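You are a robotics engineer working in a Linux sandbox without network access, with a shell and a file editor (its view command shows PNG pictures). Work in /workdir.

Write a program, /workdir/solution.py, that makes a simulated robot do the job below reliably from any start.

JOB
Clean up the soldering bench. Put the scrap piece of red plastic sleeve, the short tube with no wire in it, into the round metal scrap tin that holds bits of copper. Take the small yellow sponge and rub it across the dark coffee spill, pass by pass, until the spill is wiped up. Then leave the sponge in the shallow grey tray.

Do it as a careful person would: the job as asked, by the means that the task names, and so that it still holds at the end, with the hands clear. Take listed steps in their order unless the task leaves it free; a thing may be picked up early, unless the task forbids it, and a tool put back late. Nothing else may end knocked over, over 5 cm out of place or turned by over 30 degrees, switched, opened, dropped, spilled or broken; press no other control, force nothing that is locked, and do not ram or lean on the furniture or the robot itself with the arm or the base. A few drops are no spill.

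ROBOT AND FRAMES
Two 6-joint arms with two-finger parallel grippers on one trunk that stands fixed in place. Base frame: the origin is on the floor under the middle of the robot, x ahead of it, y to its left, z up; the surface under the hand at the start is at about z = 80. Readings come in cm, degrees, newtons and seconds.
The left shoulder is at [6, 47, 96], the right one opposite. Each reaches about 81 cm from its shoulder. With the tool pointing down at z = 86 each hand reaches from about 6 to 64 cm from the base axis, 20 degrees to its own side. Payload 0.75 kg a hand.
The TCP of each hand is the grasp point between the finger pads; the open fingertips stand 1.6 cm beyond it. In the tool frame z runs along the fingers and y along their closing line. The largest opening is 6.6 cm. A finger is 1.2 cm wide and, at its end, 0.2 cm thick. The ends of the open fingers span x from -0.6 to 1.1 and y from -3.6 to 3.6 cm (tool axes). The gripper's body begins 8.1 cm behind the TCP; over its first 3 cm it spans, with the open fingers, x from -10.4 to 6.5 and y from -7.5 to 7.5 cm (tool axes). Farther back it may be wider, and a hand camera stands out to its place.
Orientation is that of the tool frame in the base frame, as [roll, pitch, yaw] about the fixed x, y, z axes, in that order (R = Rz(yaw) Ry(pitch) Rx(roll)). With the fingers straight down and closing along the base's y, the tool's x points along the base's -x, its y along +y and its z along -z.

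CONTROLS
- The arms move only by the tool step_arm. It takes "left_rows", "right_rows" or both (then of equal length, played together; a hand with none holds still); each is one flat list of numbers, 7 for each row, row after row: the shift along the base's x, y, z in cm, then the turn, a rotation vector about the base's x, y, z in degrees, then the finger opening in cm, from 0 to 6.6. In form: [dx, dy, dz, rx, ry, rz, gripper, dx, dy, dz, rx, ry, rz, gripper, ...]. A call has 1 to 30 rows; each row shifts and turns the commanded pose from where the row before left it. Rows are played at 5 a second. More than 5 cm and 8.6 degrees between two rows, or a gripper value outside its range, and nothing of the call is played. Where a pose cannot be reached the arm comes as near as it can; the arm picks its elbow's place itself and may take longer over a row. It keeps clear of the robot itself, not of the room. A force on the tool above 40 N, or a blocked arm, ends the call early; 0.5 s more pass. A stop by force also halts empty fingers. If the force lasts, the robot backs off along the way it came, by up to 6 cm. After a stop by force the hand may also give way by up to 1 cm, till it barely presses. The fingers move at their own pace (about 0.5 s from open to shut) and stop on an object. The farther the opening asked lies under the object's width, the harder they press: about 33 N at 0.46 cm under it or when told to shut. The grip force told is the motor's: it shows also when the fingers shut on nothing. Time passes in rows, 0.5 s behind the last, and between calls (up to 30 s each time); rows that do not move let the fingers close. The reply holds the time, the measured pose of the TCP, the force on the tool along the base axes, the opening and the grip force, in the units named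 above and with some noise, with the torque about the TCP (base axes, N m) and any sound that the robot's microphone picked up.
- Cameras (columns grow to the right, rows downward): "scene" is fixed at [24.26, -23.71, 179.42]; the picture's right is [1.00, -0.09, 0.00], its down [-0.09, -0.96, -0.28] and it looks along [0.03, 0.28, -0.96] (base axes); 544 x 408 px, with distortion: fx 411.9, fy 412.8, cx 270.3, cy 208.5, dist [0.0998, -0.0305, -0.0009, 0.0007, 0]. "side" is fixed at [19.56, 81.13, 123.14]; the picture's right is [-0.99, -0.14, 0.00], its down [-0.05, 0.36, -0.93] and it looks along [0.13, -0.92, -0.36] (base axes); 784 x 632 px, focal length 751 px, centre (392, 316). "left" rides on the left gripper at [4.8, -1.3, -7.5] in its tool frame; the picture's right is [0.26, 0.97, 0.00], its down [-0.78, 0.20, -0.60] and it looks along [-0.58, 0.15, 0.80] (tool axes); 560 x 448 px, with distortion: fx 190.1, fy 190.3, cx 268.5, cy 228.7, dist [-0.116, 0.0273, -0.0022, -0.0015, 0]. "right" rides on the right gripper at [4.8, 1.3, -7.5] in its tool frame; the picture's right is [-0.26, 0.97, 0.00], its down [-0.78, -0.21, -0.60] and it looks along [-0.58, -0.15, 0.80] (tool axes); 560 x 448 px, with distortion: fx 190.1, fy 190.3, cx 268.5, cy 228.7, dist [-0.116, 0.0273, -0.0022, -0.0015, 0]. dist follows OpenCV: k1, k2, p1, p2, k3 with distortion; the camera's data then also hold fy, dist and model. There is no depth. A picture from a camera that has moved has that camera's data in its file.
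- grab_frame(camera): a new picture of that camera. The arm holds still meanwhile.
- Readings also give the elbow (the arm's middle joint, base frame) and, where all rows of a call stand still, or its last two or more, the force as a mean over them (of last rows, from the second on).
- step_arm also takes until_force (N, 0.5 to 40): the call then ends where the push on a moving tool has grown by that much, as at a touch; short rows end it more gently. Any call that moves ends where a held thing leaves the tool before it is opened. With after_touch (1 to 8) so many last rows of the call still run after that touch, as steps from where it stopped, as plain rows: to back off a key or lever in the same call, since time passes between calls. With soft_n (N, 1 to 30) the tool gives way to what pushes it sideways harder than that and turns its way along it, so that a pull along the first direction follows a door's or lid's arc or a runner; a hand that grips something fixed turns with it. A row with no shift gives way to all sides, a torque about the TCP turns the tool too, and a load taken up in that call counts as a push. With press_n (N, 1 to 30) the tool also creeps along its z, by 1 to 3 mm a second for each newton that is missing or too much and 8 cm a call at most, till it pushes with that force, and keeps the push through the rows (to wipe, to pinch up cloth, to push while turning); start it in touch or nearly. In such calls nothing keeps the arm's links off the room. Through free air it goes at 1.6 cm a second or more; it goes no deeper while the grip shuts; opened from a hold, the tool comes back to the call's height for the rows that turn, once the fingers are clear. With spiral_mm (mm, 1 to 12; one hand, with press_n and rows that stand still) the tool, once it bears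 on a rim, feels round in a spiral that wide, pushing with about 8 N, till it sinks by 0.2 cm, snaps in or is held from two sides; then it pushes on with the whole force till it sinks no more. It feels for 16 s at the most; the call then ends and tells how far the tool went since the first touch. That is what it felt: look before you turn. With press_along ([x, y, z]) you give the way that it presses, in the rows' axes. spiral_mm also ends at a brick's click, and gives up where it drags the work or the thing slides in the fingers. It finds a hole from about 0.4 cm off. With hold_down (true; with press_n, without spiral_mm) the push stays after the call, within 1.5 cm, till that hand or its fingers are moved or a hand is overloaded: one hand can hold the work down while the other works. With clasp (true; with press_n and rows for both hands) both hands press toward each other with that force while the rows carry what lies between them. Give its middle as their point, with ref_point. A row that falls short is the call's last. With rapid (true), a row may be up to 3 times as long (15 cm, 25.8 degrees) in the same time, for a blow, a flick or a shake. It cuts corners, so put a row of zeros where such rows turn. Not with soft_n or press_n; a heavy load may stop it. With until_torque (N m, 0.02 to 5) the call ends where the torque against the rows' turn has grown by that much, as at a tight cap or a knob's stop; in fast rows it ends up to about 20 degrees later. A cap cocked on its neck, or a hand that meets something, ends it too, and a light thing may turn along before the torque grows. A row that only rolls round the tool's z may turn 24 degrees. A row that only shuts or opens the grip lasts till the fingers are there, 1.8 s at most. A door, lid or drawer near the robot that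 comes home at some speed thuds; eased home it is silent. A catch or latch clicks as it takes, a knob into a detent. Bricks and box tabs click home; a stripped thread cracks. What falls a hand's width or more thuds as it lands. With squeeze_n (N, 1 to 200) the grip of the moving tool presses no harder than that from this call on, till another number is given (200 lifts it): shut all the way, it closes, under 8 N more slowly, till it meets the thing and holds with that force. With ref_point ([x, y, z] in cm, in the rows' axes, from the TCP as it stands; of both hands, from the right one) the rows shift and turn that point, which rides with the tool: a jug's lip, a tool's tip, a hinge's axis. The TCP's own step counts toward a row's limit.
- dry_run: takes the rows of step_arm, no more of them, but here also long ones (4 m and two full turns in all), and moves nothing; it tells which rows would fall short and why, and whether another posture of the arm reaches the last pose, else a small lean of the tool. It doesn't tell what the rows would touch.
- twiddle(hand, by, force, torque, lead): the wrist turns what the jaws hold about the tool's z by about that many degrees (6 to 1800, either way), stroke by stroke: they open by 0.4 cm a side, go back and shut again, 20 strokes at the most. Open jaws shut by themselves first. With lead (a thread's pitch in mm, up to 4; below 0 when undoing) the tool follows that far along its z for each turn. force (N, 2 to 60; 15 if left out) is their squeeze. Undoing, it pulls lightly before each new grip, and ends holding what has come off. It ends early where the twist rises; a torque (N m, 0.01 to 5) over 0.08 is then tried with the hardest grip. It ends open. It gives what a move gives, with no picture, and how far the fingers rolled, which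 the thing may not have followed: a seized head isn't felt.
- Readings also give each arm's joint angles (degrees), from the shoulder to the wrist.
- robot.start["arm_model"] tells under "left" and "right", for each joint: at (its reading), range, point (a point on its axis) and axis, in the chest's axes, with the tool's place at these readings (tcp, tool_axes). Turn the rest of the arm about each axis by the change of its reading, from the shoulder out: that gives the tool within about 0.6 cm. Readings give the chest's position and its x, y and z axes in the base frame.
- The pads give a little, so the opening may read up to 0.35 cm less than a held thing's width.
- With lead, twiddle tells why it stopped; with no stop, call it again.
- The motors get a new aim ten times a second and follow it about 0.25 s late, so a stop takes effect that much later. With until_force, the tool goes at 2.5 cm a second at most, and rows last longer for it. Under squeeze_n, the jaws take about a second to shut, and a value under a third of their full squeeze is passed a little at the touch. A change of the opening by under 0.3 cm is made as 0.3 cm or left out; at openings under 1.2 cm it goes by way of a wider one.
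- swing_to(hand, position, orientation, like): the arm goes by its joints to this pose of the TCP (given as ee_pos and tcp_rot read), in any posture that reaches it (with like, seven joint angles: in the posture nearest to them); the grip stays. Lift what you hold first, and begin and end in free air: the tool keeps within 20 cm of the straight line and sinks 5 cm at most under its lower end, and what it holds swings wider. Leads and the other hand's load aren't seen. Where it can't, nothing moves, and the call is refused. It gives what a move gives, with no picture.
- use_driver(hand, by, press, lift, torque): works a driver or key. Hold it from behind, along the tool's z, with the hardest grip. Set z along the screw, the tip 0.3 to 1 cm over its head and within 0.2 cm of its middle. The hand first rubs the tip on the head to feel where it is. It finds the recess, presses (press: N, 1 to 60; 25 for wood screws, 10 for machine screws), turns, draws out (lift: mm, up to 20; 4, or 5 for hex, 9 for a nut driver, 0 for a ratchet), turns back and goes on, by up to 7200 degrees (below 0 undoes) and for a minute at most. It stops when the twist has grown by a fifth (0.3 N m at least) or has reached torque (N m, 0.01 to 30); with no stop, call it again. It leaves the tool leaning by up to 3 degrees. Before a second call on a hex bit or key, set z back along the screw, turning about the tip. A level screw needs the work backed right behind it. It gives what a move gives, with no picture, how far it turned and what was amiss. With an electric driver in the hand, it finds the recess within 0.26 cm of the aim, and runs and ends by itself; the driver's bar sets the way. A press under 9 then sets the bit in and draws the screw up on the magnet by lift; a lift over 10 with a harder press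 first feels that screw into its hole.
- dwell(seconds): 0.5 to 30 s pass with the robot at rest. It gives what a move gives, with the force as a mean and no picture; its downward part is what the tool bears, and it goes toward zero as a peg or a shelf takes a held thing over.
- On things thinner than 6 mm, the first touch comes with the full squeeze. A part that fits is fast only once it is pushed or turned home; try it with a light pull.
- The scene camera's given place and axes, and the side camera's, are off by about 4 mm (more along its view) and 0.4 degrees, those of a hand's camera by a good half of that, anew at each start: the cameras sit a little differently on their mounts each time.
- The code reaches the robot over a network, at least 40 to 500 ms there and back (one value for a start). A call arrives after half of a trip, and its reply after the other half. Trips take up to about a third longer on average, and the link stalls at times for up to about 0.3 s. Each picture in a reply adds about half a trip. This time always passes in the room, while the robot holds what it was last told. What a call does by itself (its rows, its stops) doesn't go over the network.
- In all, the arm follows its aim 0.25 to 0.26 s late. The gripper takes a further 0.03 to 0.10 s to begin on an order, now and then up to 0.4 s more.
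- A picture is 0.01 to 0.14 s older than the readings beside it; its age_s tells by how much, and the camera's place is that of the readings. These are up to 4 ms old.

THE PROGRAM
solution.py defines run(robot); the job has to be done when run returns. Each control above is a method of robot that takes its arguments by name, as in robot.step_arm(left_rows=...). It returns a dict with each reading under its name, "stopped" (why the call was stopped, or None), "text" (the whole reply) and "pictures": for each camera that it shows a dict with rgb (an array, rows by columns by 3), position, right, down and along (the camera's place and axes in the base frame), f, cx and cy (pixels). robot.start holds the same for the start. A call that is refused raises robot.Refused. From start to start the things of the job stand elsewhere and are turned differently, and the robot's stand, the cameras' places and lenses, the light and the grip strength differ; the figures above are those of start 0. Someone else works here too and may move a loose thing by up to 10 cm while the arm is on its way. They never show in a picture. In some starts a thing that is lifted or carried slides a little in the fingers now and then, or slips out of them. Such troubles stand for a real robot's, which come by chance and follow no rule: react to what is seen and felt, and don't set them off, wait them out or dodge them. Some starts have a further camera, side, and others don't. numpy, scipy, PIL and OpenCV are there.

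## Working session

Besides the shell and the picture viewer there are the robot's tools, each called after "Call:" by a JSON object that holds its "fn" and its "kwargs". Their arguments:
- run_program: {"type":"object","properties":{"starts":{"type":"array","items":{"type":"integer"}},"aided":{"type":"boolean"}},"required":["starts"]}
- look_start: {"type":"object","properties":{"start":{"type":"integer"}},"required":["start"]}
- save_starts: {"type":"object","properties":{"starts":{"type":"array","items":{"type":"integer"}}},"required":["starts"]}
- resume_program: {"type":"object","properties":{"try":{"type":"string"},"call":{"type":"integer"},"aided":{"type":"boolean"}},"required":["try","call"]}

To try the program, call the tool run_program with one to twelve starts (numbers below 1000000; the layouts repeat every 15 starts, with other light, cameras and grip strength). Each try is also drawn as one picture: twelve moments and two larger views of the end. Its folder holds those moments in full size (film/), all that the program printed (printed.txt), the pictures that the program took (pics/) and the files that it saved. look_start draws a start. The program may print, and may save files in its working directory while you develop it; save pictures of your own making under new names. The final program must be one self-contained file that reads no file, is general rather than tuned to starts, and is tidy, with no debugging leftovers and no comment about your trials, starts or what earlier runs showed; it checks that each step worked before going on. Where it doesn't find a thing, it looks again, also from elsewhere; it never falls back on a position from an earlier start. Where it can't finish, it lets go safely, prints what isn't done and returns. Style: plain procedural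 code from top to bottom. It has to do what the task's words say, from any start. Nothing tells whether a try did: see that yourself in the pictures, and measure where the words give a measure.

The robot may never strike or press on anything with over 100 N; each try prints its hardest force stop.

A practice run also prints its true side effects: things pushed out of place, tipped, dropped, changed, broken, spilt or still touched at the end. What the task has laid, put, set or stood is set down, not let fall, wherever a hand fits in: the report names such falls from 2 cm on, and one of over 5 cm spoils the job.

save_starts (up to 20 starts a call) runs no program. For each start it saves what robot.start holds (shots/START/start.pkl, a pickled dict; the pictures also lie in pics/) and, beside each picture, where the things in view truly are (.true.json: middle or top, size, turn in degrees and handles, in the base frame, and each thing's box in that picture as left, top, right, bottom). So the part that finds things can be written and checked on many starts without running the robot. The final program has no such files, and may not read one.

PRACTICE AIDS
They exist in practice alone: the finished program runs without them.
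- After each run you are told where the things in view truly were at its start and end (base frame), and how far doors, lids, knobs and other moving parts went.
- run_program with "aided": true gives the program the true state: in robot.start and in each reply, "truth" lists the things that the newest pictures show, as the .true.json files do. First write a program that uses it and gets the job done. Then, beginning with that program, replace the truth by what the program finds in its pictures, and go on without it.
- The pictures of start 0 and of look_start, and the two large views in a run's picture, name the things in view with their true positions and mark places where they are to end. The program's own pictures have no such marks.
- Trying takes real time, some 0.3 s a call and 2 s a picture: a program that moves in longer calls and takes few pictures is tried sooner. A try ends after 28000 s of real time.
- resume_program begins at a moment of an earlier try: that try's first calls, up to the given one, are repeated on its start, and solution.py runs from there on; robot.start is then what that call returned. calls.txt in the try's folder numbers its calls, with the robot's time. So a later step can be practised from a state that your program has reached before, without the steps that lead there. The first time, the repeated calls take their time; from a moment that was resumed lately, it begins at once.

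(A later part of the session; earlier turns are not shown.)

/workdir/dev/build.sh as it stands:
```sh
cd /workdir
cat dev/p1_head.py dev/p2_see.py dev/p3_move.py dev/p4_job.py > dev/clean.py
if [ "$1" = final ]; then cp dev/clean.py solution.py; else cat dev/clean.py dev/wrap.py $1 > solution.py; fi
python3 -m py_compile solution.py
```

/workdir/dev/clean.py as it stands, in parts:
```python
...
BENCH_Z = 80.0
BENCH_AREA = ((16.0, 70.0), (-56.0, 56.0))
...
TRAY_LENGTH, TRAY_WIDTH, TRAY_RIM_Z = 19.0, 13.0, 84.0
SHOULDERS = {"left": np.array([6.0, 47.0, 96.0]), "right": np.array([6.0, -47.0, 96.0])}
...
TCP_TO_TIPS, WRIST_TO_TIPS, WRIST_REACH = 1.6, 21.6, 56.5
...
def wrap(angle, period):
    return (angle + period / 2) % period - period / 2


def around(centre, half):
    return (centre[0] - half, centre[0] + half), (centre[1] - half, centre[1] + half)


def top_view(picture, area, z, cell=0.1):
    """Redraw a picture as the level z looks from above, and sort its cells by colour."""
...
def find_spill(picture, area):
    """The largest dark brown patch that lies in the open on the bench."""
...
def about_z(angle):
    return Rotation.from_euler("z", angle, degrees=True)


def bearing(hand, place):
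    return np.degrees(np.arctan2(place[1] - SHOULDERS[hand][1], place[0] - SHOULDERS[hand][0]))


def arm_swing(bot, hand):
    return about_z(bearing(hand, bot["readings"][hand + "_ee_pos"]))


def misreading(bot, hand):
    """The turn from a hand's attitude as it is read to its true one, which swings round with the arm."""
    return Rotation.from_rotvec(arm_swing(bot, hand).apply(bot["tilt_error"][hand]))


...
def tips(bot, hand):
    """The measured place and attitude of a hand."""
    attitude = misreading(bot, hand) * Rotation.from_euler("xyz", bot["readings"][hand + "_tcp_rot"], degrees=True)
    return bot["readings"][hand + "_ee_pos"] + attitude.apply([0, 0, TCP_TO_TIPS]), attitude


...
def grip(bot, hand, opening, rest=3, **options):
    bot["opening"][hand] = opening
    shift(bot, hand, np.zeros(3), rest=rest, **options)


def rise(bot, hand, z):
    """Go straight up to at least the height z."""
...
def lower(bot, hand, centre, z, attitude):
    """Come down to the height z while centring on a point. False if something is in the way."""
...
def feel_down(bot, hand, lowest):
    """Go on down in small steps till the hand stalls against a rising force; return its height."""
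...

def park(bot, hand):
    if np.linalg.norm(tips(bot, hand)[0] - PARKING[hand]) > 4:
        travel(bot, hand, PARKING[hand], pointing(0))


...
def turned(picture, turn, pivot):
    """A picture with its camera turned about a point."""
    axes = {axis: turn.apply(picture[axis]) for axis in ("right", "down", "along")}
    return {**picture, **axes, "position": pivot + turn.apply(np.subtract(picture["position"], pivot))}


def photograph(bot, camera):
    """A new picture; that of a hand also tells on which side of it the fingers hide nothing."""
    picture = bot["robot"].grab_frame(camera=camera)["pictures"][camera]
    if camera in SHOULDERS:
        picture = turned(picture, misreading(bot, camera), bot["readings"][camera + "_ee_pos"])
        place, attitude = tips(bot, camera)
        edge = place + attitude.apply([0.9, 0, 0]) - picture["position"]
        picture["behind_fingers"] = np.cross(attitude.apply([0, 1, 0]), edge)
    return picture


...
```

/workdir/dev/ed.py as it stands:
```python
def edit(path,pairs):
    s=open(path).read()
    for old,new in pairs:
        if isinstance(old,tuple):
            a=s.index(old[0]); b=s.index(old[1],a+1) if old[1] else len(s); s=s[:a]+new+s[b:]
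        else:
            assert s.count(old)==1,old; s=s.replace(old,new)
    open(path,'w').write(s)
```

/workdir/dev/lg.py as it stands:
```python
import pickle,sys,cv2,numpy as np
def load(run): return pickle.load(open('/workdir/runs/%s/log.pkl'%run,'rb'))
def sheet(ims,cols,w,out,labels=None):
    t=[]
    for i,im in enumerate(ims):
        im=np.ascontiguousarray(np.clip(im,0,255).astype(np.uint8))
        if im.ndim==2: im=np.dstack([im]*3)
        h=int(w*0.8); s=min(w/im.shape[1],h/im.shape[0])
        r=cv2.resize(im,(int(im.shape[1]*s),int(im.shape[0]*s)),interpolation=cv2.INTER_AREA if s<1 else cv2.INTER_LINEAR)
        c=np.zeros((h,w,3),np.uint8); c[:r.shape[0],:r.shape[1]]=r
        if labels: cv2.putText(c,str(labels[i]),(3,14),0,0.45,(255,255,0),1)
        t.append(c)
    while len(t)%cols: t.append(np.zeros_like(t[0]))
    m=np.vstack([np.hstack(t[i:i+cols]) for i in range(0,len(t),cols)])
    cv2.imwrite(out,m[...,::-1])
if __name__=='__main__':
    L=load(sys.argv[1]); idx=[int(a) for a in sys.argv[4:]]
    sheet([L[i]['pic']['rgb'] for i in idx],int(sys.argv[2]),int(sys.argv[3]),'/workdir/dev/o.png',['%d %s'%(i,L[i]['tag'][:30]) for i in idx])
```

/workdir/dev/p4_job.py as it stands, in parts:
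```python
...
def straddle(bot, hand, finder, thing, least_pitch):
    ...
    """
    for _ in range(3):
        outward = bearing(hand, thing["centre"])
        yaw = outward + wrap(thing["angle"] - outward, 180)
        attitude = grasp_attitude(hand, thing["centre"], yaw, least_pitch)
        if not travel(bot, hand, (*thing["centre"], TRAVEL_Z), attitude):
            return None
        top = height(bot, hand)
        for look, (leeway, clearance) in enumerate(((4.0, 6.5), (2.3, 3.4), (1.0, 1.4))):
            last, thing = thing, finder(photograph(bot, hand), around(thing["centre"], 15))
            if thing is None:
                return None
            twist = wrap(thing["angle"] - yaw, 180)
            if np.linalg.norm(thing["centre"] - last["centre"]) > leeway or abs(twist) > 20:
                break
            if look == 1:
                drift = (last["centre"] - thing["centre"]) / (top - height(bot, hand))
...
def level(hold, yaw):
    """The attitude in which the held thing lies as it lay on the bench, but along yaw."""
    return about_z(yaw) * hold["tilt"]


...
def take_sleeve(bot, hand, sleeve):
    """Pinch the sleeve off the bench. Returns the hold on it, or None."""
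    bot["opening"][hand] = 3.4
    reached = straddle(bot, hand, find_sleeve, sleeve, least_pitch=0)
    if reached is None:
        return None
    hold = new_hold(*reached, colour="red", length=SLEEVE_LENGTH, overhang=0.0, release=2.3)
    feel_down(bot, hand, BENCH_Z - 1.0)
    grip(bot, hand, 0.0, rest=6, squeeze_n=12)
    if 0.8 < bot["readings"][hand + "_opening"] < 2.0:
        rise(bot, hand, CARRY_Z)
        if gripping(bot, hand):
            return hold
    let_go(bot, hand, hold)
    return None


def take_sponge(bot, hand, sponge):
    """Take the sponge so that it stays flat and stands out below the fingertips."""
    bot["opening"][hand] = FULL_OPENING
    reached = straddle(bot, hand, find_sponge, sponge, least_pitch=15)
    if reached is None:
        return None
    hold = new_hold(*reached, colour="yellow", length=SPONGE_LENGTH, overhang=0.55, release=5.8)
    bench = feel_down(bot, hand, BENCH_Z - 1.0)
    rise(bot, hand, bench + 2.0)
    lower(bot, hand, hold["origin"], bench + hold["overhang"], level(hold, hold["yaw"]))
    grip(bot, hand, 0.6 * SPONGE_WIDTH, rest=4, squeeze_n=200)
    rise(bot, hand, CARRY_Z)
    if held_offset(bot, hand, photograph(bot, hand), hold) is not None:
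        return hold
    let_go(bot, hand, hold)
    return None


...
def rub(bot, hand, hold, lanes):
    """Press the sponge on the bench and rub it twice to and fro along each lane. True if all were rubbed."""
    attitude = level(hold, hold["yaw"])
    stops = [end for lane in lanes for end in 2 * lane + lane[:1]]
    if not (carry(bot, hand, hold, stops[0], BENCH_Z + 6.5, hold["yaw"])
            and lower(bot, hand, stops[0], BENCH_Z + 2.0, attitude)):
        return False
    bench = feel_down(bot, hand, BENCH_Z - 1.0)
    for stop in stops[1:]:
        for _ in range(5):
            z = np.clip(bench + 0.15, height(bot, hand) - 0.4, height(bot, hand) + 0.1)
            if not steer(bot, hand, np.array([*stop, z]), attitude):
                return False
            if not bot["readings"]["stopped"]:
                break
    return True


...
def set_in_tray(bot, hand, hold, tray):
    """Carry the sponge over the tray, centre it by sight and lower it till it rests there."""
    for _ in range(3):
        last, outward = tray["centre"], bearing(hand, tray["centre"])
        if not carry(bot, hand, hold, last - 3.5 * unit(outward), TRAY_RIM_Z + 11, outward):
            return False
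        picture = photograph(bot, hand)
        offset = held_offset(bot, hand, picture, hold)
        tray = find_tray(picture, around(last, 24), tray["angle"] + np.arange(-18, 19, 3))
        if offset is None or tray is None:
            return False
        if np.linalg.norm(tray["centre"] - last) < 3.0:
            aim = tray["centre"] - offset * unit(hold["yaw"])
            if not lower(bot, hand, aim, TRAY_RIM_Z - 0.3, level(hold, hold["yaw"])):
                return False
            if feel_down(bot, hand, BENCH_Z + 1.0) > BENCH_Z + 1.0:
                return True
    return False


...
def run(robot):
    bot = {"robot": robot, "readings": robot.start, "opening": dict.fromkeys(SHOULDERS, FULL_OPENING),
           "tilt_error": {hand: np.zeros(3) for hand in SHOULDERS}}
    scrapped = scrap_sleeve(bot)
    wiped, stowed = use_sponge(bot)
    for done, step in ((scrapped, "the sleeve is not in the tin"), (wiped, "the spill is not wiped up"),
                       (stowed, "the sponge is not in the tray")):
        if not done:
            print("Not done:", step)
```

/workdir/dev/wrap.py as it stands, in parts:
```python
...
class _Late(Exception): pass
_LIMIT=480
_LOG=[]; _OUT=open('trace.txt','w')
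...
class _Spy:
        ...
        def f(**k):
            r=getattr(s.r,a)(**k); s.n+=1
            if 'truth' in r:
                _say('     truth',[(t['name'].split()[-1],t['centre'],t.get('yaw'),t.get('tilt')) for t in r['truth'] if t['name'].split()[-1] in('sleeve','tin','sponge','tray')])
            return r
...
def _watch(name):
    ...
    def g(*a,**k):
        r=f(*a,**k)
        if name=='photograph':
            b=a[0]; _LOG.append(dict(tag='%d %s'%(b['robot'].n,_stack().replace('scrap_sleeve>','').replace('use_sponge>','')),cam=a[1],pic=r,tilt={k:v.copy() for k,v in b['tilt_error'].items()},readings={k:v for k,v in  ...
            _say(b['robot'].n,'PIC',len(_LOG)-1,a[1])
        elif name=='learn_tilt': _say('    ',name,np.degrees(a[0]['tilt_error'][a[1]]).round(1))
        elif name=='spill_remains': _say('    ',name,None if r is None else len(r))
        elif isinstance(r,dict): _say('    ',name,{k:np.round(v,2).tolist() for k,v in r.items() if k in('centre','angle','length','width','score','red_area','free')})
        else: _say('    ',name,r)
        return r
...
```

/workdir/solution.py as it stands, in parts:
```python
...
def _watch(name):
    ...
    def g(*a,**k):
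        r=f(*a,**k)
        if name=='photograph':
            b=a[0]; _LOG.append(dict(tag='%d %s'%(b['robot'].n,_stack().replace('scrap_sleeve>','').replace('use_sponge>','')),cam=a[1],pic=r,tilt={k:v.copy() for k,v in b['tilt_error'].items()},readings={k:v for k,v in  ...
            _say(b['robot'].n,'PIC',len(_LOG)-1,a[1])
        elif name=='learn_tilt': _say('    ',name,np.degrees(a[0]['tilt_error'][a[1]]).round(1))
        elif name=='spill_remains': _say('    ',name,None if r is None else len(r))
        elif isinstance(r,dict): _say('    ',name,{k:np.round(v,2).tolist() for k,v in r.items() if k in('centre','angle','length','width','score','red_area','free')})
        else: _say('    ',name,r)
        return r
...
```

Call:
{"fn": "run_program", "kwargs": {"starts": [4,1,12,9,5,14], "aided": true}}

```text
start 4: the program ran to its end; ended at 292 s after 181 calls; force stops 0; side effects: none; picture: runs/011_start4/film.png
truly, at the start (base frame, cm): insulating sleeve middle [38.6, -11.6, 80.7], turned -22.0 degrees; scrap tin middle [26.5, -28.6, 82.5], turned 174.0 degrees; tip sponge middle [52.0, 14.0, 80.9]; cooling tray middle [33.0, 23.0, 83.0], turned 0.0 degrees; insulating tape roll middle [31.0, 24.0, 80.9], turned -147.0 degrees; copper cable lug middle [26.6, -27.4, 80.9], turned 174.0 degrees; copper cable lug middle [26.3, -29.8, 80.9], turned 174.0 degrees; circuit board middle [52.1, -13.0, 80.7], turned -90.0 degrees; unstripped lead middle [51.2, -30.0, 80.8], turned -92.0 degrees; circuit board middle [51.9, -1.9, 80.7], turned -89.0 degrees; unstripped lead middle [54.9, -30.2, 80.8], turned -90.0 degrees; stripped lead middle [59.5, -11.0, 80.8], turned -87.0 degrees; long-nose pliers middle [28.8, 45.3, 80.7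], turned -82.0 degrees; unstripped lead middle [59.0, -30.1, 80.8], turned -89.0 degrees; unstripped lead middle [62.9, -30.1, 80.8], turned -94.0 degrees
truly, at the end (base frame, cm): insulating sleeve middle [26.0, -28.8, 82.0], turned 44.0 degrees; scrap tin middle [26.5, -28.6, 82.5], turned 174.0 degrees; tip sponge middle [32.7, 23.2, 83.2]; cooling tray middle [34.0, 23.9, 83.0], turned 0.0 degrees; long-nose pliers middle [28.8, 45.3, 80.7], turned -82.0 degrees; copper cable lug middle [26.1, -29.9, 80.9], turned 174.0 degrees; copper cable lug middle [26.6, -27.4, 80.9], turned 174.0 degrees; terminated lead middle [51.0, -50.1, 80.8], turned -89.0 degrees; insulating tape roll middle [31.0, 24.0, 80.9], turned -147.0 degrees; ultrasonic splicer emergency stop middle [27.0, 85.0, 85.8], slid to 0.0 (shut 0.0, open 0.8); terminated lead middle [55.2, -50.0, 80.8], turned -92.0 degrees; ribbon jumper middle [50.8, -69.9, 80.4], turned -91.0 degrees; terminated lead middle [58.9, -50.2, 80.8], turned -88.0 degrees
truly, parts that move: ultrasonic splicer emergency stop slides from 0 (shut) to 8 (open) mm: 0 at the start, 0 to 0 on the way, 0 at the end; sample bench second drawer slides from 0 (shut) to 320 (open) mm: 0 at the start, 0 to 0 on the way, 0 at the end; soldering station temp dial turns from 0 (shut) to 140 (open) degrees: 70 at the start, 70 to 70 on the way, 70 at the end

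start 1: the program ran to its end; ended at 341 s after 201 calls; force stops 0; side effects: none; picture: runs/011_start1/film.png
truly, at the start (base frame, cm): insulating sleeve middle [31.2, -15.5, 80.7], turned 66.0 degrees; scrap tin middle [31.7, -25.9, 82.5], turned -144.0 degrees; tip sponge middle [57.0, 19.0, 80.9]; cooling tray middle [38.0, 28.0, 83.0], turned 0.0 degrees; copper cable lug middle [31.0, -25.0, 80.9], turned -144.0 degrees; copper cable lug middle [32.4, -26.9, 80.9], turned -144.0 degrees; circuit board middle [57.1, -8.0, 80.7], turned -90.0 degrees; unstripped lead middle [56.2, -25.0, 80.8], turned -92.0 degrees; unstripped lead middle [59.9, -25.2, 80.8], turned -90.0 degrees; circuit board middle [56.9, 3.1, 80.7], turned -89.0 degrees; sample bench second drawer middle [40.2, -18.3, 66.6], slid to 0.0 (shut 0.0, open 32.0); unstripped lead middle [64.0, -25.1, 80.8], turned -89.0 degrees; stripped lead middle [64.5, -6.0, 80.8], turned -87.0 degrees; unstripped lead middle [67.9, -25.1, 80.8], turned -94.0 degrees; terminated lead middle [56.0, -45.1, 80.8], turned -89.0 degrees
truly, at the end (base frame, cm): insulating sleeve middle [31.1, -26.3, 81.4], turned 35.0 degrees; scrap tin middle [31.5, -26.0, 82.5], turned -144.0 degrees; tip sponge middle [38.6, 27.6, 83.2]; cooling tray middle [37.9, 28.1, 83.0], turned 1.0 degrees; long-nose pliers middle [33.8, 50.3, 80.7], turned -82.0 degrees; copper cable lug middle [32.1, -27.0, 80.9], turned -145.0 degrees; copper cable lug middle [30.5, -25.2, 80.9], turned -144.0 degrees; terminated lead middle [56.0, -45.1, 80.8], turned -89.0 degrees; ribbon jumper middle [55.8, -64.9, 80.4], turned -91.0 degrees; ultrasonic splicer emergency stop middle [32.0, 90.0, 85.8], slid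 to 0.0 (shut 0.0, open 0.8)
truly, parts that move: sample bench second drawer slides from 0 (shut) to 320 (open) mm: 0 at the start, 0 to 0 on the way, 0 at the end; ultrasonic splicer emergency stop slides from 0 (shut) to 8 (open) mm: 0 at the start, 0 to 0 on the way, 0 at the end; soldering station temp dial turns from 0 (shut) to 140 (open) degrees: 70 at the start, 70 to 70 on the way, 70 at the end; sample bench first drawer slides from 0 (shut) to 320 (open) mm: 0 at the start, 0 to 0 on the way, 0 at the end; soldering station power switch turns from -7 (shut) to 7 (open) degrees: -7 at the start, -7 to -7 on the way, -7 at the end

start 12: the program ran to its end; ended at 357 s after 218 calls; force stops 0; side effects: none; picture: runs/011_start12/film.png
truly, at the start (base frame, cm): insulating sleeve middle [44.0, -9.6, 80.7], turned -58.0 degrees; scrap tin middle [27.7, -12.5, 82.5], turned 53.0 degrees; tip sponge middle [52.0, 19.0, 80.9]; cooling tray middle [33.0, 28.0, 83.0], turned 0.0 degrees; copper cable lug middle [28.7, -13.2, 80.9], turned 53.0 degrees; copper cable lug middle [26.8, -11.7, 80.9], turned 53.0 degrees; circuit board middle [52.1, -8.0, 80.7], turned -90.0 degrees; unstripped lead middle [51.2, -25.0, 80.8], turned -92.0 degrees; circuit board middle [51.9, 3.1, 80.7], turned -89.0 degrees; unstripped lead middle [54.9, -25.2, 80.8], turned -90.0 degrees; stripped lead middle [59.5, -6.0, 80.8], turned -87.0 degrees; unstripped lead middle [59.0, -25.1, 80.8], turned -89.0 degrees; sample bench second drawer middle [35.2, -18.3, 66.6], slid to 0.0 (shut 0.0, open 32.0); unstripped lead middle [62.9, -25.1, 80.8], turned -94.0 degrees; brass wool tip cleaner middle [69.0, -4.0, 81.6], turned -90.0 degrees; terminated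 lead middle [51.0, -45.1, 80.8], turned -89.0 degrees
truly, at the end (base frame, cm): insulating sleeve middle [27.5, -12.9, 81.2], turned -124.0 degrees; scrap tin middle [27.7, -12.5, 82.5], turned 54.0 degrees; tip sponge middle [33.4, 28.6, 83.2]; cooling tray middle [33.5, 29.3, 83.0], turned -1.0 degrees; long-nose pliers middle [28.8, 50.3, 80.7], turned -82.0 degrees; terminated lead middle [51.0, -45.1, 80.8], turned -89.0 degrees; ribbon jumper middle [50.8, -64.9, 80.4], turned -91.0 degrees; terminated lead middle [55.2, -45.0, 80.8], turned -92.0 degrees; ribbon jumper middle [55.1, -65.1, 80.4], turned -86.0 degrees; terminated lead middle [58.9, -45.2, 80.8], turned -88.0 degrees
truly, parts that move: sample bench second drawer slides from 0 (shut) to 320 (open) mm: 0 at the start, 0 to 0 on the way, 0 at the end; ultrasonic splicer emergency stop slides from 0 (shut) to 8 (open) mm: 0 at the start, 0 to 0 on the way, 0 at the end; soldering station temp dial turns from 0 (shut) to 140 (open) degrees: 70 at the start, 70 to 70 on the way, 70 at the end; sample bench first drawer slides from 0 (shut) to 320 (open) mm: 0 at the start, 0 to 0 on the way, 0 at the end; soldering station power switch turns from -7 (shut) to 7 (open) degrees: -7 at the start, -7 to -7 on the way, -7 at the end

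start 9: the program ran to its end; ended at 336 s after 204 calls; force stops 0; side effects: none; picture: runs/011_start9/film.png
truly, at the start (base frame, cm): insulating sleeve middle [26.4, -5.8, 80.7], turned 133.0 degrees; scrap tin middle [36.9, -17.4, 82.5], turned 48.0 degrees; tip sponge middle [52.0, 24.0, 80.9]; cooling tray middle [33.0, 33.0, 83.0], turned 0.0 degrees; circuit board middle [51.9, 8.1, 80.7], turned -89.0 degrees; copper cable lug middle [36.0, -16.6, 80.9], turned 48.0 degrees; copper cable lug middle [37.8, -18.2, 80.9], turned 48.0 degrees; circuit board middle [52.1, -3.0, 80.7], turned -90.0 degrees; stripped lead middle [59.5, -1.0, 80.8], turned -87.0 degrees; soldering iron cord middle [70.8, 20.1, 81.0]; unstripped lead middle [51.2, -20.0, 80.8], turned -92.0 degrees; hot air wand middle [72.0, 41.0, 85.6], turned 0.0 degrees; sample bench first drawer middle [35.2, 36.2, 66.6], slid to 0.0 (shut 0.0, open 32.0); unstripped lead middle [54.9, -20.2, 80.8], turned -90.0 degrees; long-nose pliers middle [28.8, 55.3, 80.7], turned -82.0 degrees; hot air wand cord middle [64.4, 51.9, 81.0]
truly, at the end (base frame, cm): insulating sleeve middle [36.5, -17.6, 81.6], turned 52.0 degrees; scrap tin middle [36.9, -17.4, 82.5], turned 48.0 degrees; tip sponge middle [33.3, 33.9, 83.2]; cooling tray middle [33.3, 34.1, 83.0], turned 1.0 degrees; long-nose pliers middle [28.8, 55.3, 80.7], turned -82.0 degrees; ribbon jumper middle [50.8, -59.9, 80.4], turned -91.0 degrees; terminated lead middle [51.0, -40.1, 80.8], turned -90.0 degrees; gland nut middle [52.0, -73.0, 84.5], turned -80.0 degrees; ribbon jumper middle [55.1, -60.1, 80.4], turned -86.0 degrees; terminated lead middle [55.2, -40.0, 80.8], turned -92.0 degrees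; cable gland middle [52.0, -73.0, 81.7], turned -80.0 degrees; sample bench third drawer middle [35.2, -62.8, 66.6], slid to 0.0 (shut 0.0, open 32.0)
truly, parts that move: sample bench first drawer slides from 0 (shut) to 320 (open) mm: 0 at the start, 0 to 0 on the way, 0 at the end; sample bench second drawer slides from 0 (shut) to 320 (open) mm: 0 at the start, 0 to 0 on the way, 0 at the end; sample bench third drawer slides from 0 (shut) to 320 (open) mm: 0 at the start, 0 to 0 on the way, 0 at the end; soldering station temp dial turns from 0 (shut) to 140 (open) degrees: 70 at the start, 70 to 70 on the way, 70 at the end; soldering station power switch turns from -7 (shut) to 7 (open) degrees: -7 at the start, -7 to -7 on the way, -7 at the end

start 5: the program ran to its end; ended at 323 s after 216 calls; force stops 0; side effects: none; picture: runs/011_start5/film.png
truly, at the start (base frame, cm): insulating sleeve middle [44.9, -12.7, 80.7], turned 9.0 degrees; scrap tin middle [34.8, -21.9, 82.5], turned 43.0 degrees; tip sponge middle [52.0, 19.0, 80.9]; cooling tray middle [33.0, 28.0, 83.0], turned 0.0 degrees; copper cable lug middle [34.0, -21.0, 80.9], turned 43.0 degrees; copper cable lug middle [35.7, -22.7, 80.9], turned 43.0 degrees; circuit board middle [52.1, -8.0, 80.7], turned -90.0 degrees; unstripped lead middle [51.2, -25.0, 80.8], turned -92.0 degrees; unstripped lead middle [54.9, -25.2, 80.8], turned -90.0 degrees; circuit board middle [51.9, 3.1, 80.7], turned -89.0 degrees; stripped lead middle [59.5, -6.0, 80.8], turned -87.0 degrees; unstripped lead middle [59.0, -25.1, 80.8], turned -89.0 degrees; sample bench second drawer middle [35.2, -18.3, 66.6], slid to 0.0 (shut 0.0, open 32.0); unstripped lead middle [62.9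, -25.1, 80.8], turned -94.0 degrees; terminated lead middle [51.0, -45.1, 80.8], turned -89.0 degrees; brass wool tip cleaner middle [69.0, -4.0, 81.6], turned -90.0 degrees
truly, at the end (base frame, cm): insulating sleeve middle [34.8, -22.1, 81.5], turned 40.0 degrees; scrap tin middle [34.8, -21.9, 82.5], turned 43.0 degrees; tip sponge middle [32.9, 27.6, 83.2]; cooling tray middle [32.0, 27.1, 83.0], turned -1.0 degrees; long-nose pliers middle [28.8, 50.3, 80.7], turned -82.0 degrees; terminated lead middle [51.0, -45.1, 80.8], turned -89.0 degrees; ribbon jumper middle [50.8, -64.9, 80.4], turned -91.0 degrees; copper cable lug middle [35.7, -23.2, 80.9], turned 43.0 degrees; terminated lead middle [55.2, -45.0, 80.8], turned -92.0 degrees; copper cable lug middle [34.0, -21.0, 80.9], turned 43.0 degrees; ribbon jumper middle [55.1, -65.1, 80.4], turned -86.0 degrees; gland nut middle [52.0, -78.0, 84.5], turned -80.0 degrees
truly, parts that move: sample bench second drawer slides from 0 (shut) to 320 (open) mm: 0 at the start, 0 to 0 on the way, 0 at the end; soldering station temp dial turns from 0 (shut) to 140 (open) degrees: 70 at the start, 70 to 70 on the way, 70 at the end; sample bench first drawer slides from 0 (shut) to 320 (open) mm: 0 at the start, 0 to 0 on the way, 0 at the end; soldering station power switch turns from -7 (shut) to 7 (open) degrees: -7 at the start, -7 to -7 on the way, -7 at the end

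start 14: the program ran to its end; ended at 316 s after 196 calls; force stops 0; side effects: none; picture: runs/011_start14/film.png
truly, at the start (base frame, cm): insulating sleeve middle [41.7, -3.6, 80.7], turned -37.0 degrees; scrap tin middle [30.1, -14.7, 82.5], turned -144.0 degrees; tip sponge middle [52.0, 19.0, 80.9]; cooling tray middle [33.0, 28.0, 83.0], turned 0.0 degrees; copper cable lug middle [29.4, -13.8, 80.9], turned -144.0 degrees; copper cable lug middle [30.8, -15.7, 80.9], turned -144.0 degrees; insulating tape roll middle [31.0, 29.0, 80.9], turned -147.0 degrees; circuit board middle [52.1, -8.0, 80.7], turned -90.0 degrees; unstripped lead middle [51.2, -25.0, 80.8], turned -92.0 degrees; unstripped lead middle [54.9, -25.2, 80.8], turned -90.0 degrees; circuit board middle [51.9, 3.1, 80.7], turned -89.0 degrees; stripped lead middle [59.5, -6.0, 80.8], turned -87.0 degrees; unstripped lead middle [59.0, -25.1, 80.8], turned -89.0 degrees; sample bench second drawer middle [35.2, -18.2, 66.6], slid to 0.0 (shut 0.0, open 32.0); sample bench first drawer middle [35.2, 31.3, 66.6], slid to 0.0 (shut 0.0, open 32.0); long-nose pliers middle [28.8, 50.3, 80.7], turned -82.0 degrees
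truly, at the end (base frame, cm): insulating sleeve middle [30.0, -15.2, 81.5], turned 39.0 degrees; scrap tin middle [30.1, -14.7, 82.5], turned -144.0 degrees; tip sponge middle [33.0, 27.4, 83.2]; cooling tray middle [31.7, 26.9, 83.0], turned -1.0 degrees; long-nose pliers middle [28.8, 50.3, 80.7], turned -82.0 degrees; insulating tape roll middle [31.0, 29.0, 80.9], turned -147.0 degrees; terminated lead middle [51.0, -45.1, 80.8], turned -89.0 degrees; ribbon jumper middle [50.8, -64.9, 80.4], turned -91.0 degrees; terminated lead middle [55.2, -45.0, 80.8], turned -92.0 degrees; ribbon jumper middle [55.1, -65.1, 80.4], turned -86.0 degrees
truly, parts that move: sample bench second drawer slides from 0 (shut) to 320 (open) mm: 0 at the start, 0 to 0 on the way, 0 at the end; sample bench first drawer slides from 0 (shut) to 320 (open) mm: 0 at the start, 0 to 0 on the way, 0 at the end; ultrasonic splicer emergency stop slides from 0 (shut) to 8 (open) mm: 0 at the start, 0 to 0 on the way, 0 at the end; soldering station temp dial turns from 0 (shut) to 140 (open) degrees: 70 at the start, 70 to 70 on the way, 70 at the end; soldering station power switch turns from -7 (shut) to 7 (open) degrees: -7 at the start, -7 to -7 on the way, -7 at the end
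```

```bash
cd /workdir; for r in runs/011*; do echo "$r $(stat -c '%y' $r/solution.py $r/trace.txt | cut -c12-19 | tr '\n' ' ') $(grep -E 'learn_tilt|spill_remains|held_offset|     rub|feel_down [0-9]' $r/trace.txt | awk '{$1=substr($1,1,4); printf "%s;", substr($0,1,($1=="lear")?22:10)}') stops $(grep -c 'left the tool' $r/trace.txt)"; done; for r in 14 4; do n=$(grep -n set_in_tray runs/011_start$r/trace.txt | head -1 | cut -d: -f1); sed -n "$n,\$p" runs/011_start$r/trace.txt | sed -e 's/use_sponge>//; s/set_in_tray>//; s/>steer//; s/, /,/g; s/truth.*(.sponge/(sponge/' | cut -c1-135 | grep -v park; done
```

```text
runs/011_start1 02:10:03 02:52:47  lear [ 3.1 -1.3 0. ];feel 79.88;held 0.200;held 0.200;feel 80.66;lear [2.1 0. 0. ];feel 80.43;held -0.84;spil 4881;held -0.94;feel 80.45;rub True;spil 0;held -0.94;feel 80.40;rub True;spil 0;held -0.84;held -0.94;feel 82.75; stops 0
runs/011_start12 02:09:19 02:53:53  lear [1.2 1.7 0. ];feel 79.94;held -0.19;held -0.29;feel 81.36;lear [ 1.8 -1.1 0. ];feel 80.35;held -0.74;spil 4814;held -0.84;feel 80.30;rub True;spil 0;held -0.74;feel 80.21;rub True;spil 0;held -0.74;held -0.74;feel 82.51; stops 15
runs/011_start14 02:09:20 02:50:01  lear [0.3 0.6 0. ];feel 79.91;held -0.19;held -0.09;feel 81.27;lear [-2.8 -0.4 0. ];feel 80.12;held -0.34;spil 4986;held -0.44;feel 80.38;rub True;spil 0;held -0.34;feel 80.36;rub True;spil 0;held -0.34;held -0.44;feel 82.58; stops 1
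runs/011_start4 02:10:07 02:49:17  lear [ 1. -0.5 0. ];feel 80.02;held 0.100;held 0.100;feel 81.41;lear [6.7 3.9 0. ];feel 81.40;held -0.74;spil 4566;held -0.94;feel 81.27;rub True;spil 0;held -0.84;feel 81.26;rub True;spil 0;held -0.94;held -0.94;feel 83.45; stops 10
runs/011_start5 02:09:15 02:50:42  lear [-1.9 -1.6 0. ];feel 80.01;held -0.09;held -0.09;feel 81.42;lear [-2.1 -1.4 0. ];feel 80.04;held -0.04;spil 4627;held -0.14;feel 80.05;rub True;spil 0;held -0.14;feel 79.98;rub True;spil 0;held -0.04;held -0.24;feel 82.29; stops 17
runs/011_start9 02:09:19 02:52:28  lear [ 4.4 -2.4 0. ];feel 79.90;held -0.39;held -0.29;feel 81.39;lear [-2.2 3.6 0. ];feel 80.10;held -0.24;spil 4529;held -0.24;feel 80.20;rub True;spil 0;held -0.14;feel 80.22;rub True;spil 0;held -0.14;held -0.24;feel 82.69; stops 1
177 t292 carry>travel>glide l d [-12.84,16.6,-0.04] tip [30.43,30.13,94.96] [176.9,13.4,144.6] F [10.1,-8.2,0.9] o 2.47 g 3.4  
     (sponge',[30.3,30.0,95.0],None,None),('tray',[33.0,28.0,83.0],0.0,0)]
178 PIC 15 left
     held_offset -0.44999999999994733
     find_tray {'centre': [33.2,27.8],'angle': 0,'score': 0.41999998688697815}
179 t295 lower l d [2.2,-1.74,-4.01] tip [32.51,28.66,91.73] [177.3,15.4,145.7] F [1.2,-0.5,6.9] o 2.47 g 3.0  
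180 t296 lower l d [0.78,-0.74,-3.99] tip [33.41,27.92,87.76] [177.4,14.7,145.4] F [1.7,-2.3,6.3] o 2.47 g 2.8  
181 t298 lower l d [0.14,-0.22,-2.44] tip [33.59,27.72,85.39] [177.0,14.7,145.3] F [2.7,-1.3,7.0] o 2.47 g 3.1  
182 t299 lower l d [0.01,-0.07,-1.02] tip [33.62,27.59,84.38] [176.9,14.7,145.3] F [2.2,0.1,7.9] o 2.47 g 3.1  
183 t300 lower l d [-0.01,0.02,-0.68] tip [33.62,27.53,83.64] [176.9,14.6,144.9] F [1.6,-2.6,6.6] o 2.47 g 2.8  
184 t301 feel_down l d [0.0,0.0,-0.2] tip [33.62,27.51,83.46] [176.9,14.6,144.8] F [2.7,-2.3,7.2] o 2.47 g 3.3  
185 t302 feel_down l d [0.0,0.0,-0.2] tip [33.56,27.58,83.23] [176.9,14.7,144.7] F [3.3,-1.4,7.1] o 2.48 g 3.8  
186 t302 feel_down l d [0.0,0.0,-0.2] tip [33.59,27.52,83.03] [176.9,14.6,144.8] F [3.1,-1.5,7.5] o 2.48 g 3.6  
187 t303 feel_down l d [0.0,0.0,-0.2] tip [33.56,27.55,82.93] [176.9,14.7,144.7] F [3.3,-2.8,8.2] o 2.48 g 3.3  
188 t304 feel_down l d [0.0,0.0,-0.2] tip [33.6,27.53,82.7] [176.9,14.8,144.8] F [2.9,-1.2,9.2] o 2.5 g 3.4  
189 t305 feel_down l d [0.0,0.0,-0.2] tip [33.63,27.49,82.63] [176.9,14.9,144.7] F [1.1,-1.1,11.6] o 2.5 g 3.6  
190 t306 feel_down l d [0.0,0.0,-0.2] tip [33.69,27.46,82.59] [177.0,15.1,144.8] F [0.4,0.2,14.8] o 2.5 g 3.6  
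191 t307 feel_down l d [0.0,0.0,0.8] tip [33.47,27.64,82.59] [176.9,14.5,144.9] F [4.2,-3.4,-2.6] o 2.5 g 4.4  
     feel_down 82.5877213010828
     set_in_tray True
192 t309 let_go>grip l d [0.0,0.0,0.0] tip [33.5,27.65,82.63] [176.9,14.5,145.0] F [2.3,-1.6,1.4] o 5.77 g 0.0  
193 t312 let_go>rise l d [0.0,0.0,12.77] tip [33.18,27.93,94.24] [176.8,12.8,145.0] F [0.3,-0.3,-10.5] o 5.78 g 0.0  
194 t313 let_go>rise l d [0.2,-0.18,1.15] tip [33.44,27.7,95.38] [177.0,13.5,145.0] F [-0.9,-2.2,-9.8] o 5.78 g 0.1  
     (sponge',[33.0,27.4,83.2],None,None),('tray',[31.7,26.9,83.0],-1.0,0)]
196 PIC 16 scene
     find_sponge {'centre': [33.7,28.79],'angle': 143.97,'length': 6.58,'width': 5.54,'free': 0.0}
     find_tray {'centre': [31.6,27.4],'angle': 0,'score': 0.6600000262260437}
     use_sponge (True,True)
164 t271 carry>travel>glide l d [-13.4,17.15,-0.5] tip [30.13,24.57,94.47] [-174.5,19.2,138.8] F [9.7,-8.0,0.4] o 2.55 g 3.0  
     (sponge',[30.2,25.8,93.4],None,None),('tray',[33.0,23.0,83.0],0.0,0)]
165 PIC 15 left
     held_offset -0.9499999999999544
     find_tray {'centre': [32.0,22.8],'angle': 0,'score': 0.3700000047683716}
166 t273 lower l d [1.79,-1.81,-4.0] tip [31.83,23.02,91.29] [-173.8,20.3,139.8] F [0.2,1.3,5.5] o 2.55 g 2.7  
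167 t275 lower l d [0.61,-0.75,-3.99] tip [32.35,22.15,87.39] [-172.9,19.4,139.6] F [-1.2,0.1,5.1] o 2.55 g 2.5  
168 t276 lower l d [0.22,-0.14,-2.18] tip [32.6,21.93,85.21] [-173.0,19.0,139.5] F [1.2,-1.3,6.2] o 2.55 g 2.9  
169 t278 lower l d [0.05,0.02,-0.88] tip [32.55,21.97,84.21] [-172.9,18.6,139.6] F [-2.7,2.1,4.3] o 2.58 g 3.2  
170 t278 lower l d [0.07,-0.01,-0.46] tip [32.63,21.98,83.84] [-173.0,18.5,139.6] F [-0.4,-1.7,7.7] o 2.58 g 3.1  
171 t279 feel_down l d [0.0,0.0,-0.2] tip [32.67,21.96,83.64] [-173.0,18.6,139.7] F [-0.1,0.0,8.5] o 2.58 g 2.9  
172 t280 feel_down l d [0.0,0.0,-0.2] tip [32.72,21.92,83.48] [-173.0,18.6,139.7] F [-1.3,0.2,9.1] o 2.58 g 3.5  
173 t281 feel_down l d [0.0,0.0,-0.2] tip [32.78,21.88,83.41] [-173.0,18.8,139.7] F [0.8,-0.3,10.8] o 2.61 g 3.5  
174 t283 feel_down l d [0.0,0.0,-0.2] tip [32.84,21.88,83.42] [-173.0,19.0,139.7] F [2.4,-1.3,3.2] o 2.58 g 3.3 stopped in row 1 (left 
175 t284 feel_down l d [0.0,0.0,-0.2] tip [32.97,21.8,83.46] [-173.1,19.4,139.8] F [0.7,-0.3,5.0] o 2.58 g 3.6  
176 t284 feel_down l d [0.0,0.0,-0.2] tip [33.07,21.73,83.5] [-173.1,19.8,139.8] F [0.9,-0.8,8.4] o 2.58 g 3.7  
177 t285 feel_down l d [0.0,0.0,0.8] tip [32.82,21.94,83.45] [-173.1,18.8,139.7] F [0.8,-0.2,-5.9] o 2.58 g 3.7  
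     feel_down 83.45272246184786
     set_in_tray True
178 t287 let_go>grip l d [0.0,0.0,0.0] tip [32.69,21.98,83.55] [-173.2,18.5,139.6] F [-1.6,0.0,-3.9] o 5.79 g 0.0  
179 t289 let_go>rise l d [-0.0,0.0,11.89] tip [32.75,21.83,94.71] [-172.8,17.9,139.7] F [0.4,-0.6,-9.3] o 5.79 g 0.1  
     (sponge',[32.7,23.2,83.2],None,None),('tray',[34.0,23.9,83.0],0.0,0)]
181 PIC 16 scene
     find_sponge {'centre': [32.29,24.48],'angle': 136.33,'length': 6.82,'width': 5.28,'free': 0.0}
     find_tray {'centre': [33.8,24.2],'angle': 0,'score': 0.550000011920929}
     use_sponge (True,True)
```

```bash
cd /workdir; cat > dev/endview.py <<'EOF'
import sys,glob,json; sys.path.insert(0,'/workdir/dev')
from lg import *
from clean import *
def pic(f):
    p=json.load(open(f[:-4]+'.json')); p=p.get('camera',p) if isinstance(p.get('camera'),dict) else p
    p['rgb']=cv2.imread(f)[...,::-1]; return p
ims=[];lab=[]
runs=sorted(glob.glob('/workdir/runs/%s*'%sys.argv[1]),key=lambda r:int(r.split('start')[1]))
for r in runs:
    fs=sorted(glob.glob(r+'/pics/*_scene.png'),key=lambda f:int(f.split('/')[-1].split('_')[0]))
    a,b=[top_view(pic(f),((20,48),(-42,46)),81,0.2)['rgb'][::-1,::-1] for f in (fs[1],fs[-1])]
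    g=130/np.median(a[...,1]); im=np.ascontiguousarray(np.clip(np.vstack([a[::2,::2].repeat(2,1)[:,:440] if 0 else b])*g*0.8,0,255).astype(np.uint8))
    sp=find_spill(pic(fs[1]),BENCH_AREA)
    if sp: cv2.circle(im,(int((46-sp['centre'][1])/0.2),int((48-sp['centre'][0])/0.2)),36,(255,255,255),1)
    cv2.putText(im,r.split('_')[-1],(3,14),0,0.45,(255,255,0),1); ims.append(im)
while len(ims)%3: ims.append(ims[0]*0)
cv2.imwrite('/workdir/dev/o.png',np.vstack([np.hstack(ims[i:i+3]) for i in range(0,len(ims),3)])[...,::-1])
EOF
head -c 400 runs/011_start4/pics/000_scene.json; python3 dev/endview.py 011; python3 - <<'EOF'
import sys; sys.path.insert(0,'/workdir/dev')
from lg import *
ims=[];lab=[]
for r in (4,12):
    L=load('011_start%d'%r)
    for i in (12,13,15): ims.append(L[i]['pic']['rgb'][:300]); lab.append('%d %s'%(r,L[i]['tag'][-14:]))
import cv2
t=[cv2.resize(np.ascontiguousarray(i),(420,225),interpolation=cv2.INTER_AREA) for i in ims]
cv2.imwrite('/workdir/dev/o2.png',np.vstack([np.hstack(t[:3]),np.hstack(t[3:])])[...,::-1])
EOF
```

```text
{"position": [40.33, -31.16, 176.66], "right": [0.8483, 0.5295, 0.0], "down": [0.4923, -0.7888, -0.368], "along": [-0.1948, 0.3122, -0.9298], "f": 434.8, "cx": 270.3, "cy": 208.5, "fy": 435.8, "dist": [0.0998, -0.0305, -0.0009, 0.0007, 0], "model": "radial", "age_s": 0.115}
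```

View /workdir/dev/o.png

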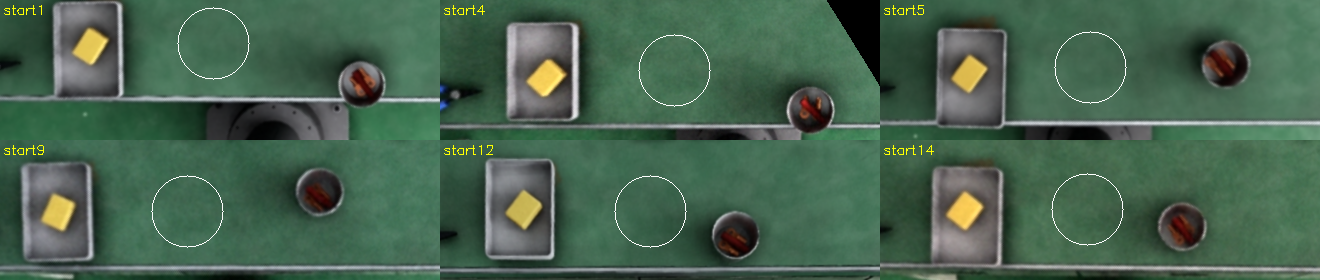

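View /workdir/dev/o2.png

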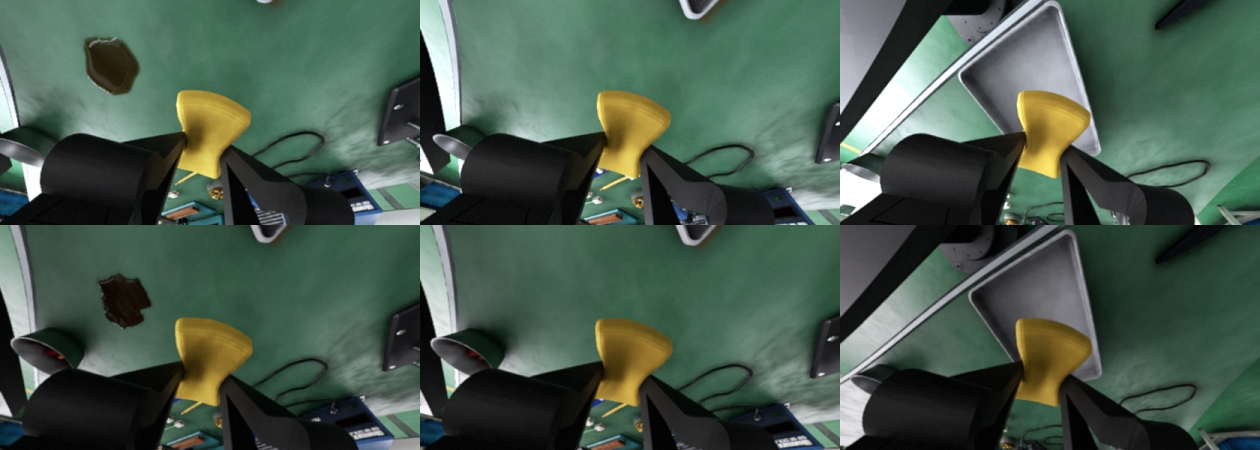

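```bash
cd /workdir; python3 - <<'EOF'
import sys,glob,json; sys.path.insert(0,'/workdir/dev')
from lg import *
from clean import *
ims=[];lab=[]
for r in (5,14):
    L=load('011_start%d'%r); sc=[e for e in L if e['cam']=='scene']
    for e in (sc[0],sc[-1]):
        ims.append(1.3*top_view(e['pic'],around((37,27),11),80,0.08)['rgb'][::-1,::-1]); lab.append('%d %s'%(r,e['tag'][:4]))
    s=cv2.imread('/workdir/runs/011_start%d/pics/000_side.png'%r)[...,::-1]; p=json.load(open('/workdir/runs/011_start%d/pics/000_side.json'%r))
    d=np.array([38,27,81])-p['position']; u,v=p['cx']+p['f']*(d@p['right'])/(d@p['along']),p['cy']+p['f']*(d@p['down'])/(d@p['along'])
    ims.append(s[max(int(v)-130,0):int(v)+130,max(int(u)-160,0):int(u)+160]); lab.append('side')
sheet(ims,6,220,'/workdir/dev/o.png',lab)
EOF
```

```text
(no output)
```

View /workdir/dev/o.png

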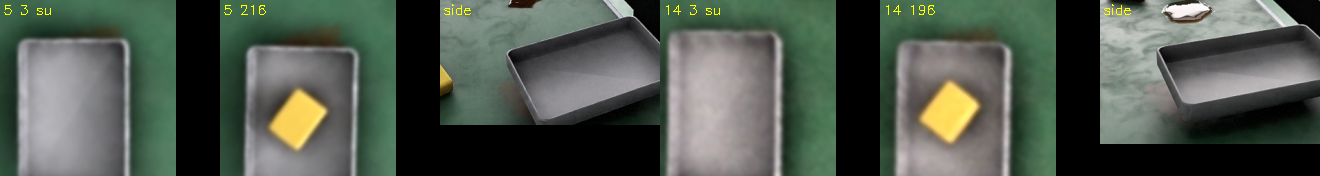

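```bash
cd /workdir; python3 - <<'EOF'
import sys; sys.path.insert(0,'dev')
from ed import edit
edit('dev/p3_move.py',[
('''def arm_swing(bot, hand):
    return about_z(bearing(hand, bot["readings"][hand + "_ee_pos"]))
''','''def tcp(bot, hand):
    return np.subtract(bot["readings"][hand + "_ee_pos"], [0, 0, bot["height_error"][hand]])


def arm_swing(bot, hand):
    return about_z(bearing(hand, tcp(bot, hand)))
'''),
('''    attitude = misreading(bot, hand) * Rotation.from_euler("xyz", bot["readings"][hand + "_tcp_rot"], degrees=True)
    return bot["readings"][hand + "_ee_pos"] + attitude.apply([0, 0, TCP_TO_TIPS]), attitude''',
'''    as_read = Rotation.from_euler("xyz", bot["readings"][hand + "_tcp_rot"], degrees=True)
    attitude = misreading(bot, hand) * as_read
    return tcp(bot, hand) + attitude.apply([0, 0, TCP_TO_TIPS]), attitude'''),
('''        picture = turned(picture, misreading(bot, camera), bot["readings"][camera + "_ee_pos"])
''','''        picture = turned(picture, misreading(bot, camera), bot["readings"][camera + "_ee_pos"])
        picture["position"][2] -= bot["height_error"][camera]
'''),
('def park(','''def touch_bench(bot, hand):
    """Feel for the bench with the fingertips, and correct the hand's height by it."""
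    error = bot["height_error"][hand] + feel_down(bot, hand, BENCH_Z - 2.5) - BENCH_Z
    bot["height_error"][hand] = np.clip(error, -2.0, 2.0)


def park('''),
])
edit('dev/p4_job.py',[
('((4.0, 6.5), (2.3, 3.4), (1.0, 1.4))','((4.0, 6.8), (2.3, 3.7), (1.0, 2.0))'),
('''    feel_down(bot, hand, BENCH_Z - 1.0)
    grip(bot, hand, 0.0''','''    touch_bench(bot, hand)
    grip(bot, hand, 0.0'''),
('''    bench = feel_down(bot, hand, BENCH_Z - 1.0)
    rise(bot, hand, bench + 2.0)
    lower(bot, hand, hold["origin"], bench + hold["overhang"], level(hold, hold["yaw"]))''','''    touch_bench(bot, hand)
    rise(bot, hand, BENCH_Z + 2.0)
    lower(bot, hand, hold["origin"], BENCH_Z + hold["overhang"], level(hold, hold["yaw"]))'''),
('''            and lower(bot, hand, stops[0], BENCH_Z + 2.0, attitude)):
        return False
    bench = feel_down(bot, hand, BENCH_Z - 1.0)''','''            and lower(bot, hand, stops[0], BENCH_Z + 1.4, attitude)):
        return False
    bench = feel_down(bot, hand, BENCH_Z - 1.5)'''),
('''            if not lower(bot, hand, aim, TRAY_RIM_Z - 0.3, level(hold, hold["yaw"])):
                return False
            if feel_down(bot, hand, BENCH_Z + 1.0) > BENCH_Z + 1.0:
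                return True
''','''            if lower(bot, hand, aim, TRAY_RIM_Z - 0.5, level(hold, hold["yaw"])):
                floor = feel_down(bot, hand, BENCH_Z + 1.0)
                if floor > BENCH_Z + 1.0:
                    rise(bot, hand, floor + 0.7)  # fingers that open on the floor would drag the tray
                    return True
'''),
('''           "tilt_error": {hand: np.zeros(3) for hand in SHOULDERS}}''','''           "tilt_error": {hand: np.zeros(3) for hand in SHOULDERS}, "height_error": dict.fromkeys(SHOULDERS, 0.0)}'''),
])
edit('dev/wrap.py',[("_LIMIT=480","_LIMIT=620"),("tilt={k:v.copy() for k,v in b['tilt_error'].items()},","tilt={k:v.copy() for k,v in b['tilt_error'].items()},dz=dict(b['height_error']),")])
EOF
bash dev/build.sh; awk 'length>120' dev/clean.py; (python3 dev/mock.py slips > /tmp/a.txt 2>&1 &  python3 dev/mock.py late > /tmp/b.txt 2>&1; wait); tail -qn 3 /tmp/a.txt /tmp/b.txt
```

```text
   grasp sponge aside -0.04 ahead -0.01 true rpy [180.   15.  130.2]
   release sponge [37.2 28.2 83.1] falls 0.1 t460
slips end t466 {'sleeve': [31.6, -26.0, 82.1], 'tin': [31.7, -25.9, 80.0], 'sponge': [37.2, 28.2, 83.0], 'tray': [38.0, 28.0, 82.0]} wet max 0.001
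   MOVED tray t283
   release sponge [37.6 37.  83.1] falls 0.1 t324
late end t330 {'sleeve': [32.8, -41.8, 82.1], 'tin': [32.7, -41.5, 80.0], 'sponge': [37.6, 37.0, 83.0], 'tray': [38.0, 37.0, 82.0]} wet max 0.001
```

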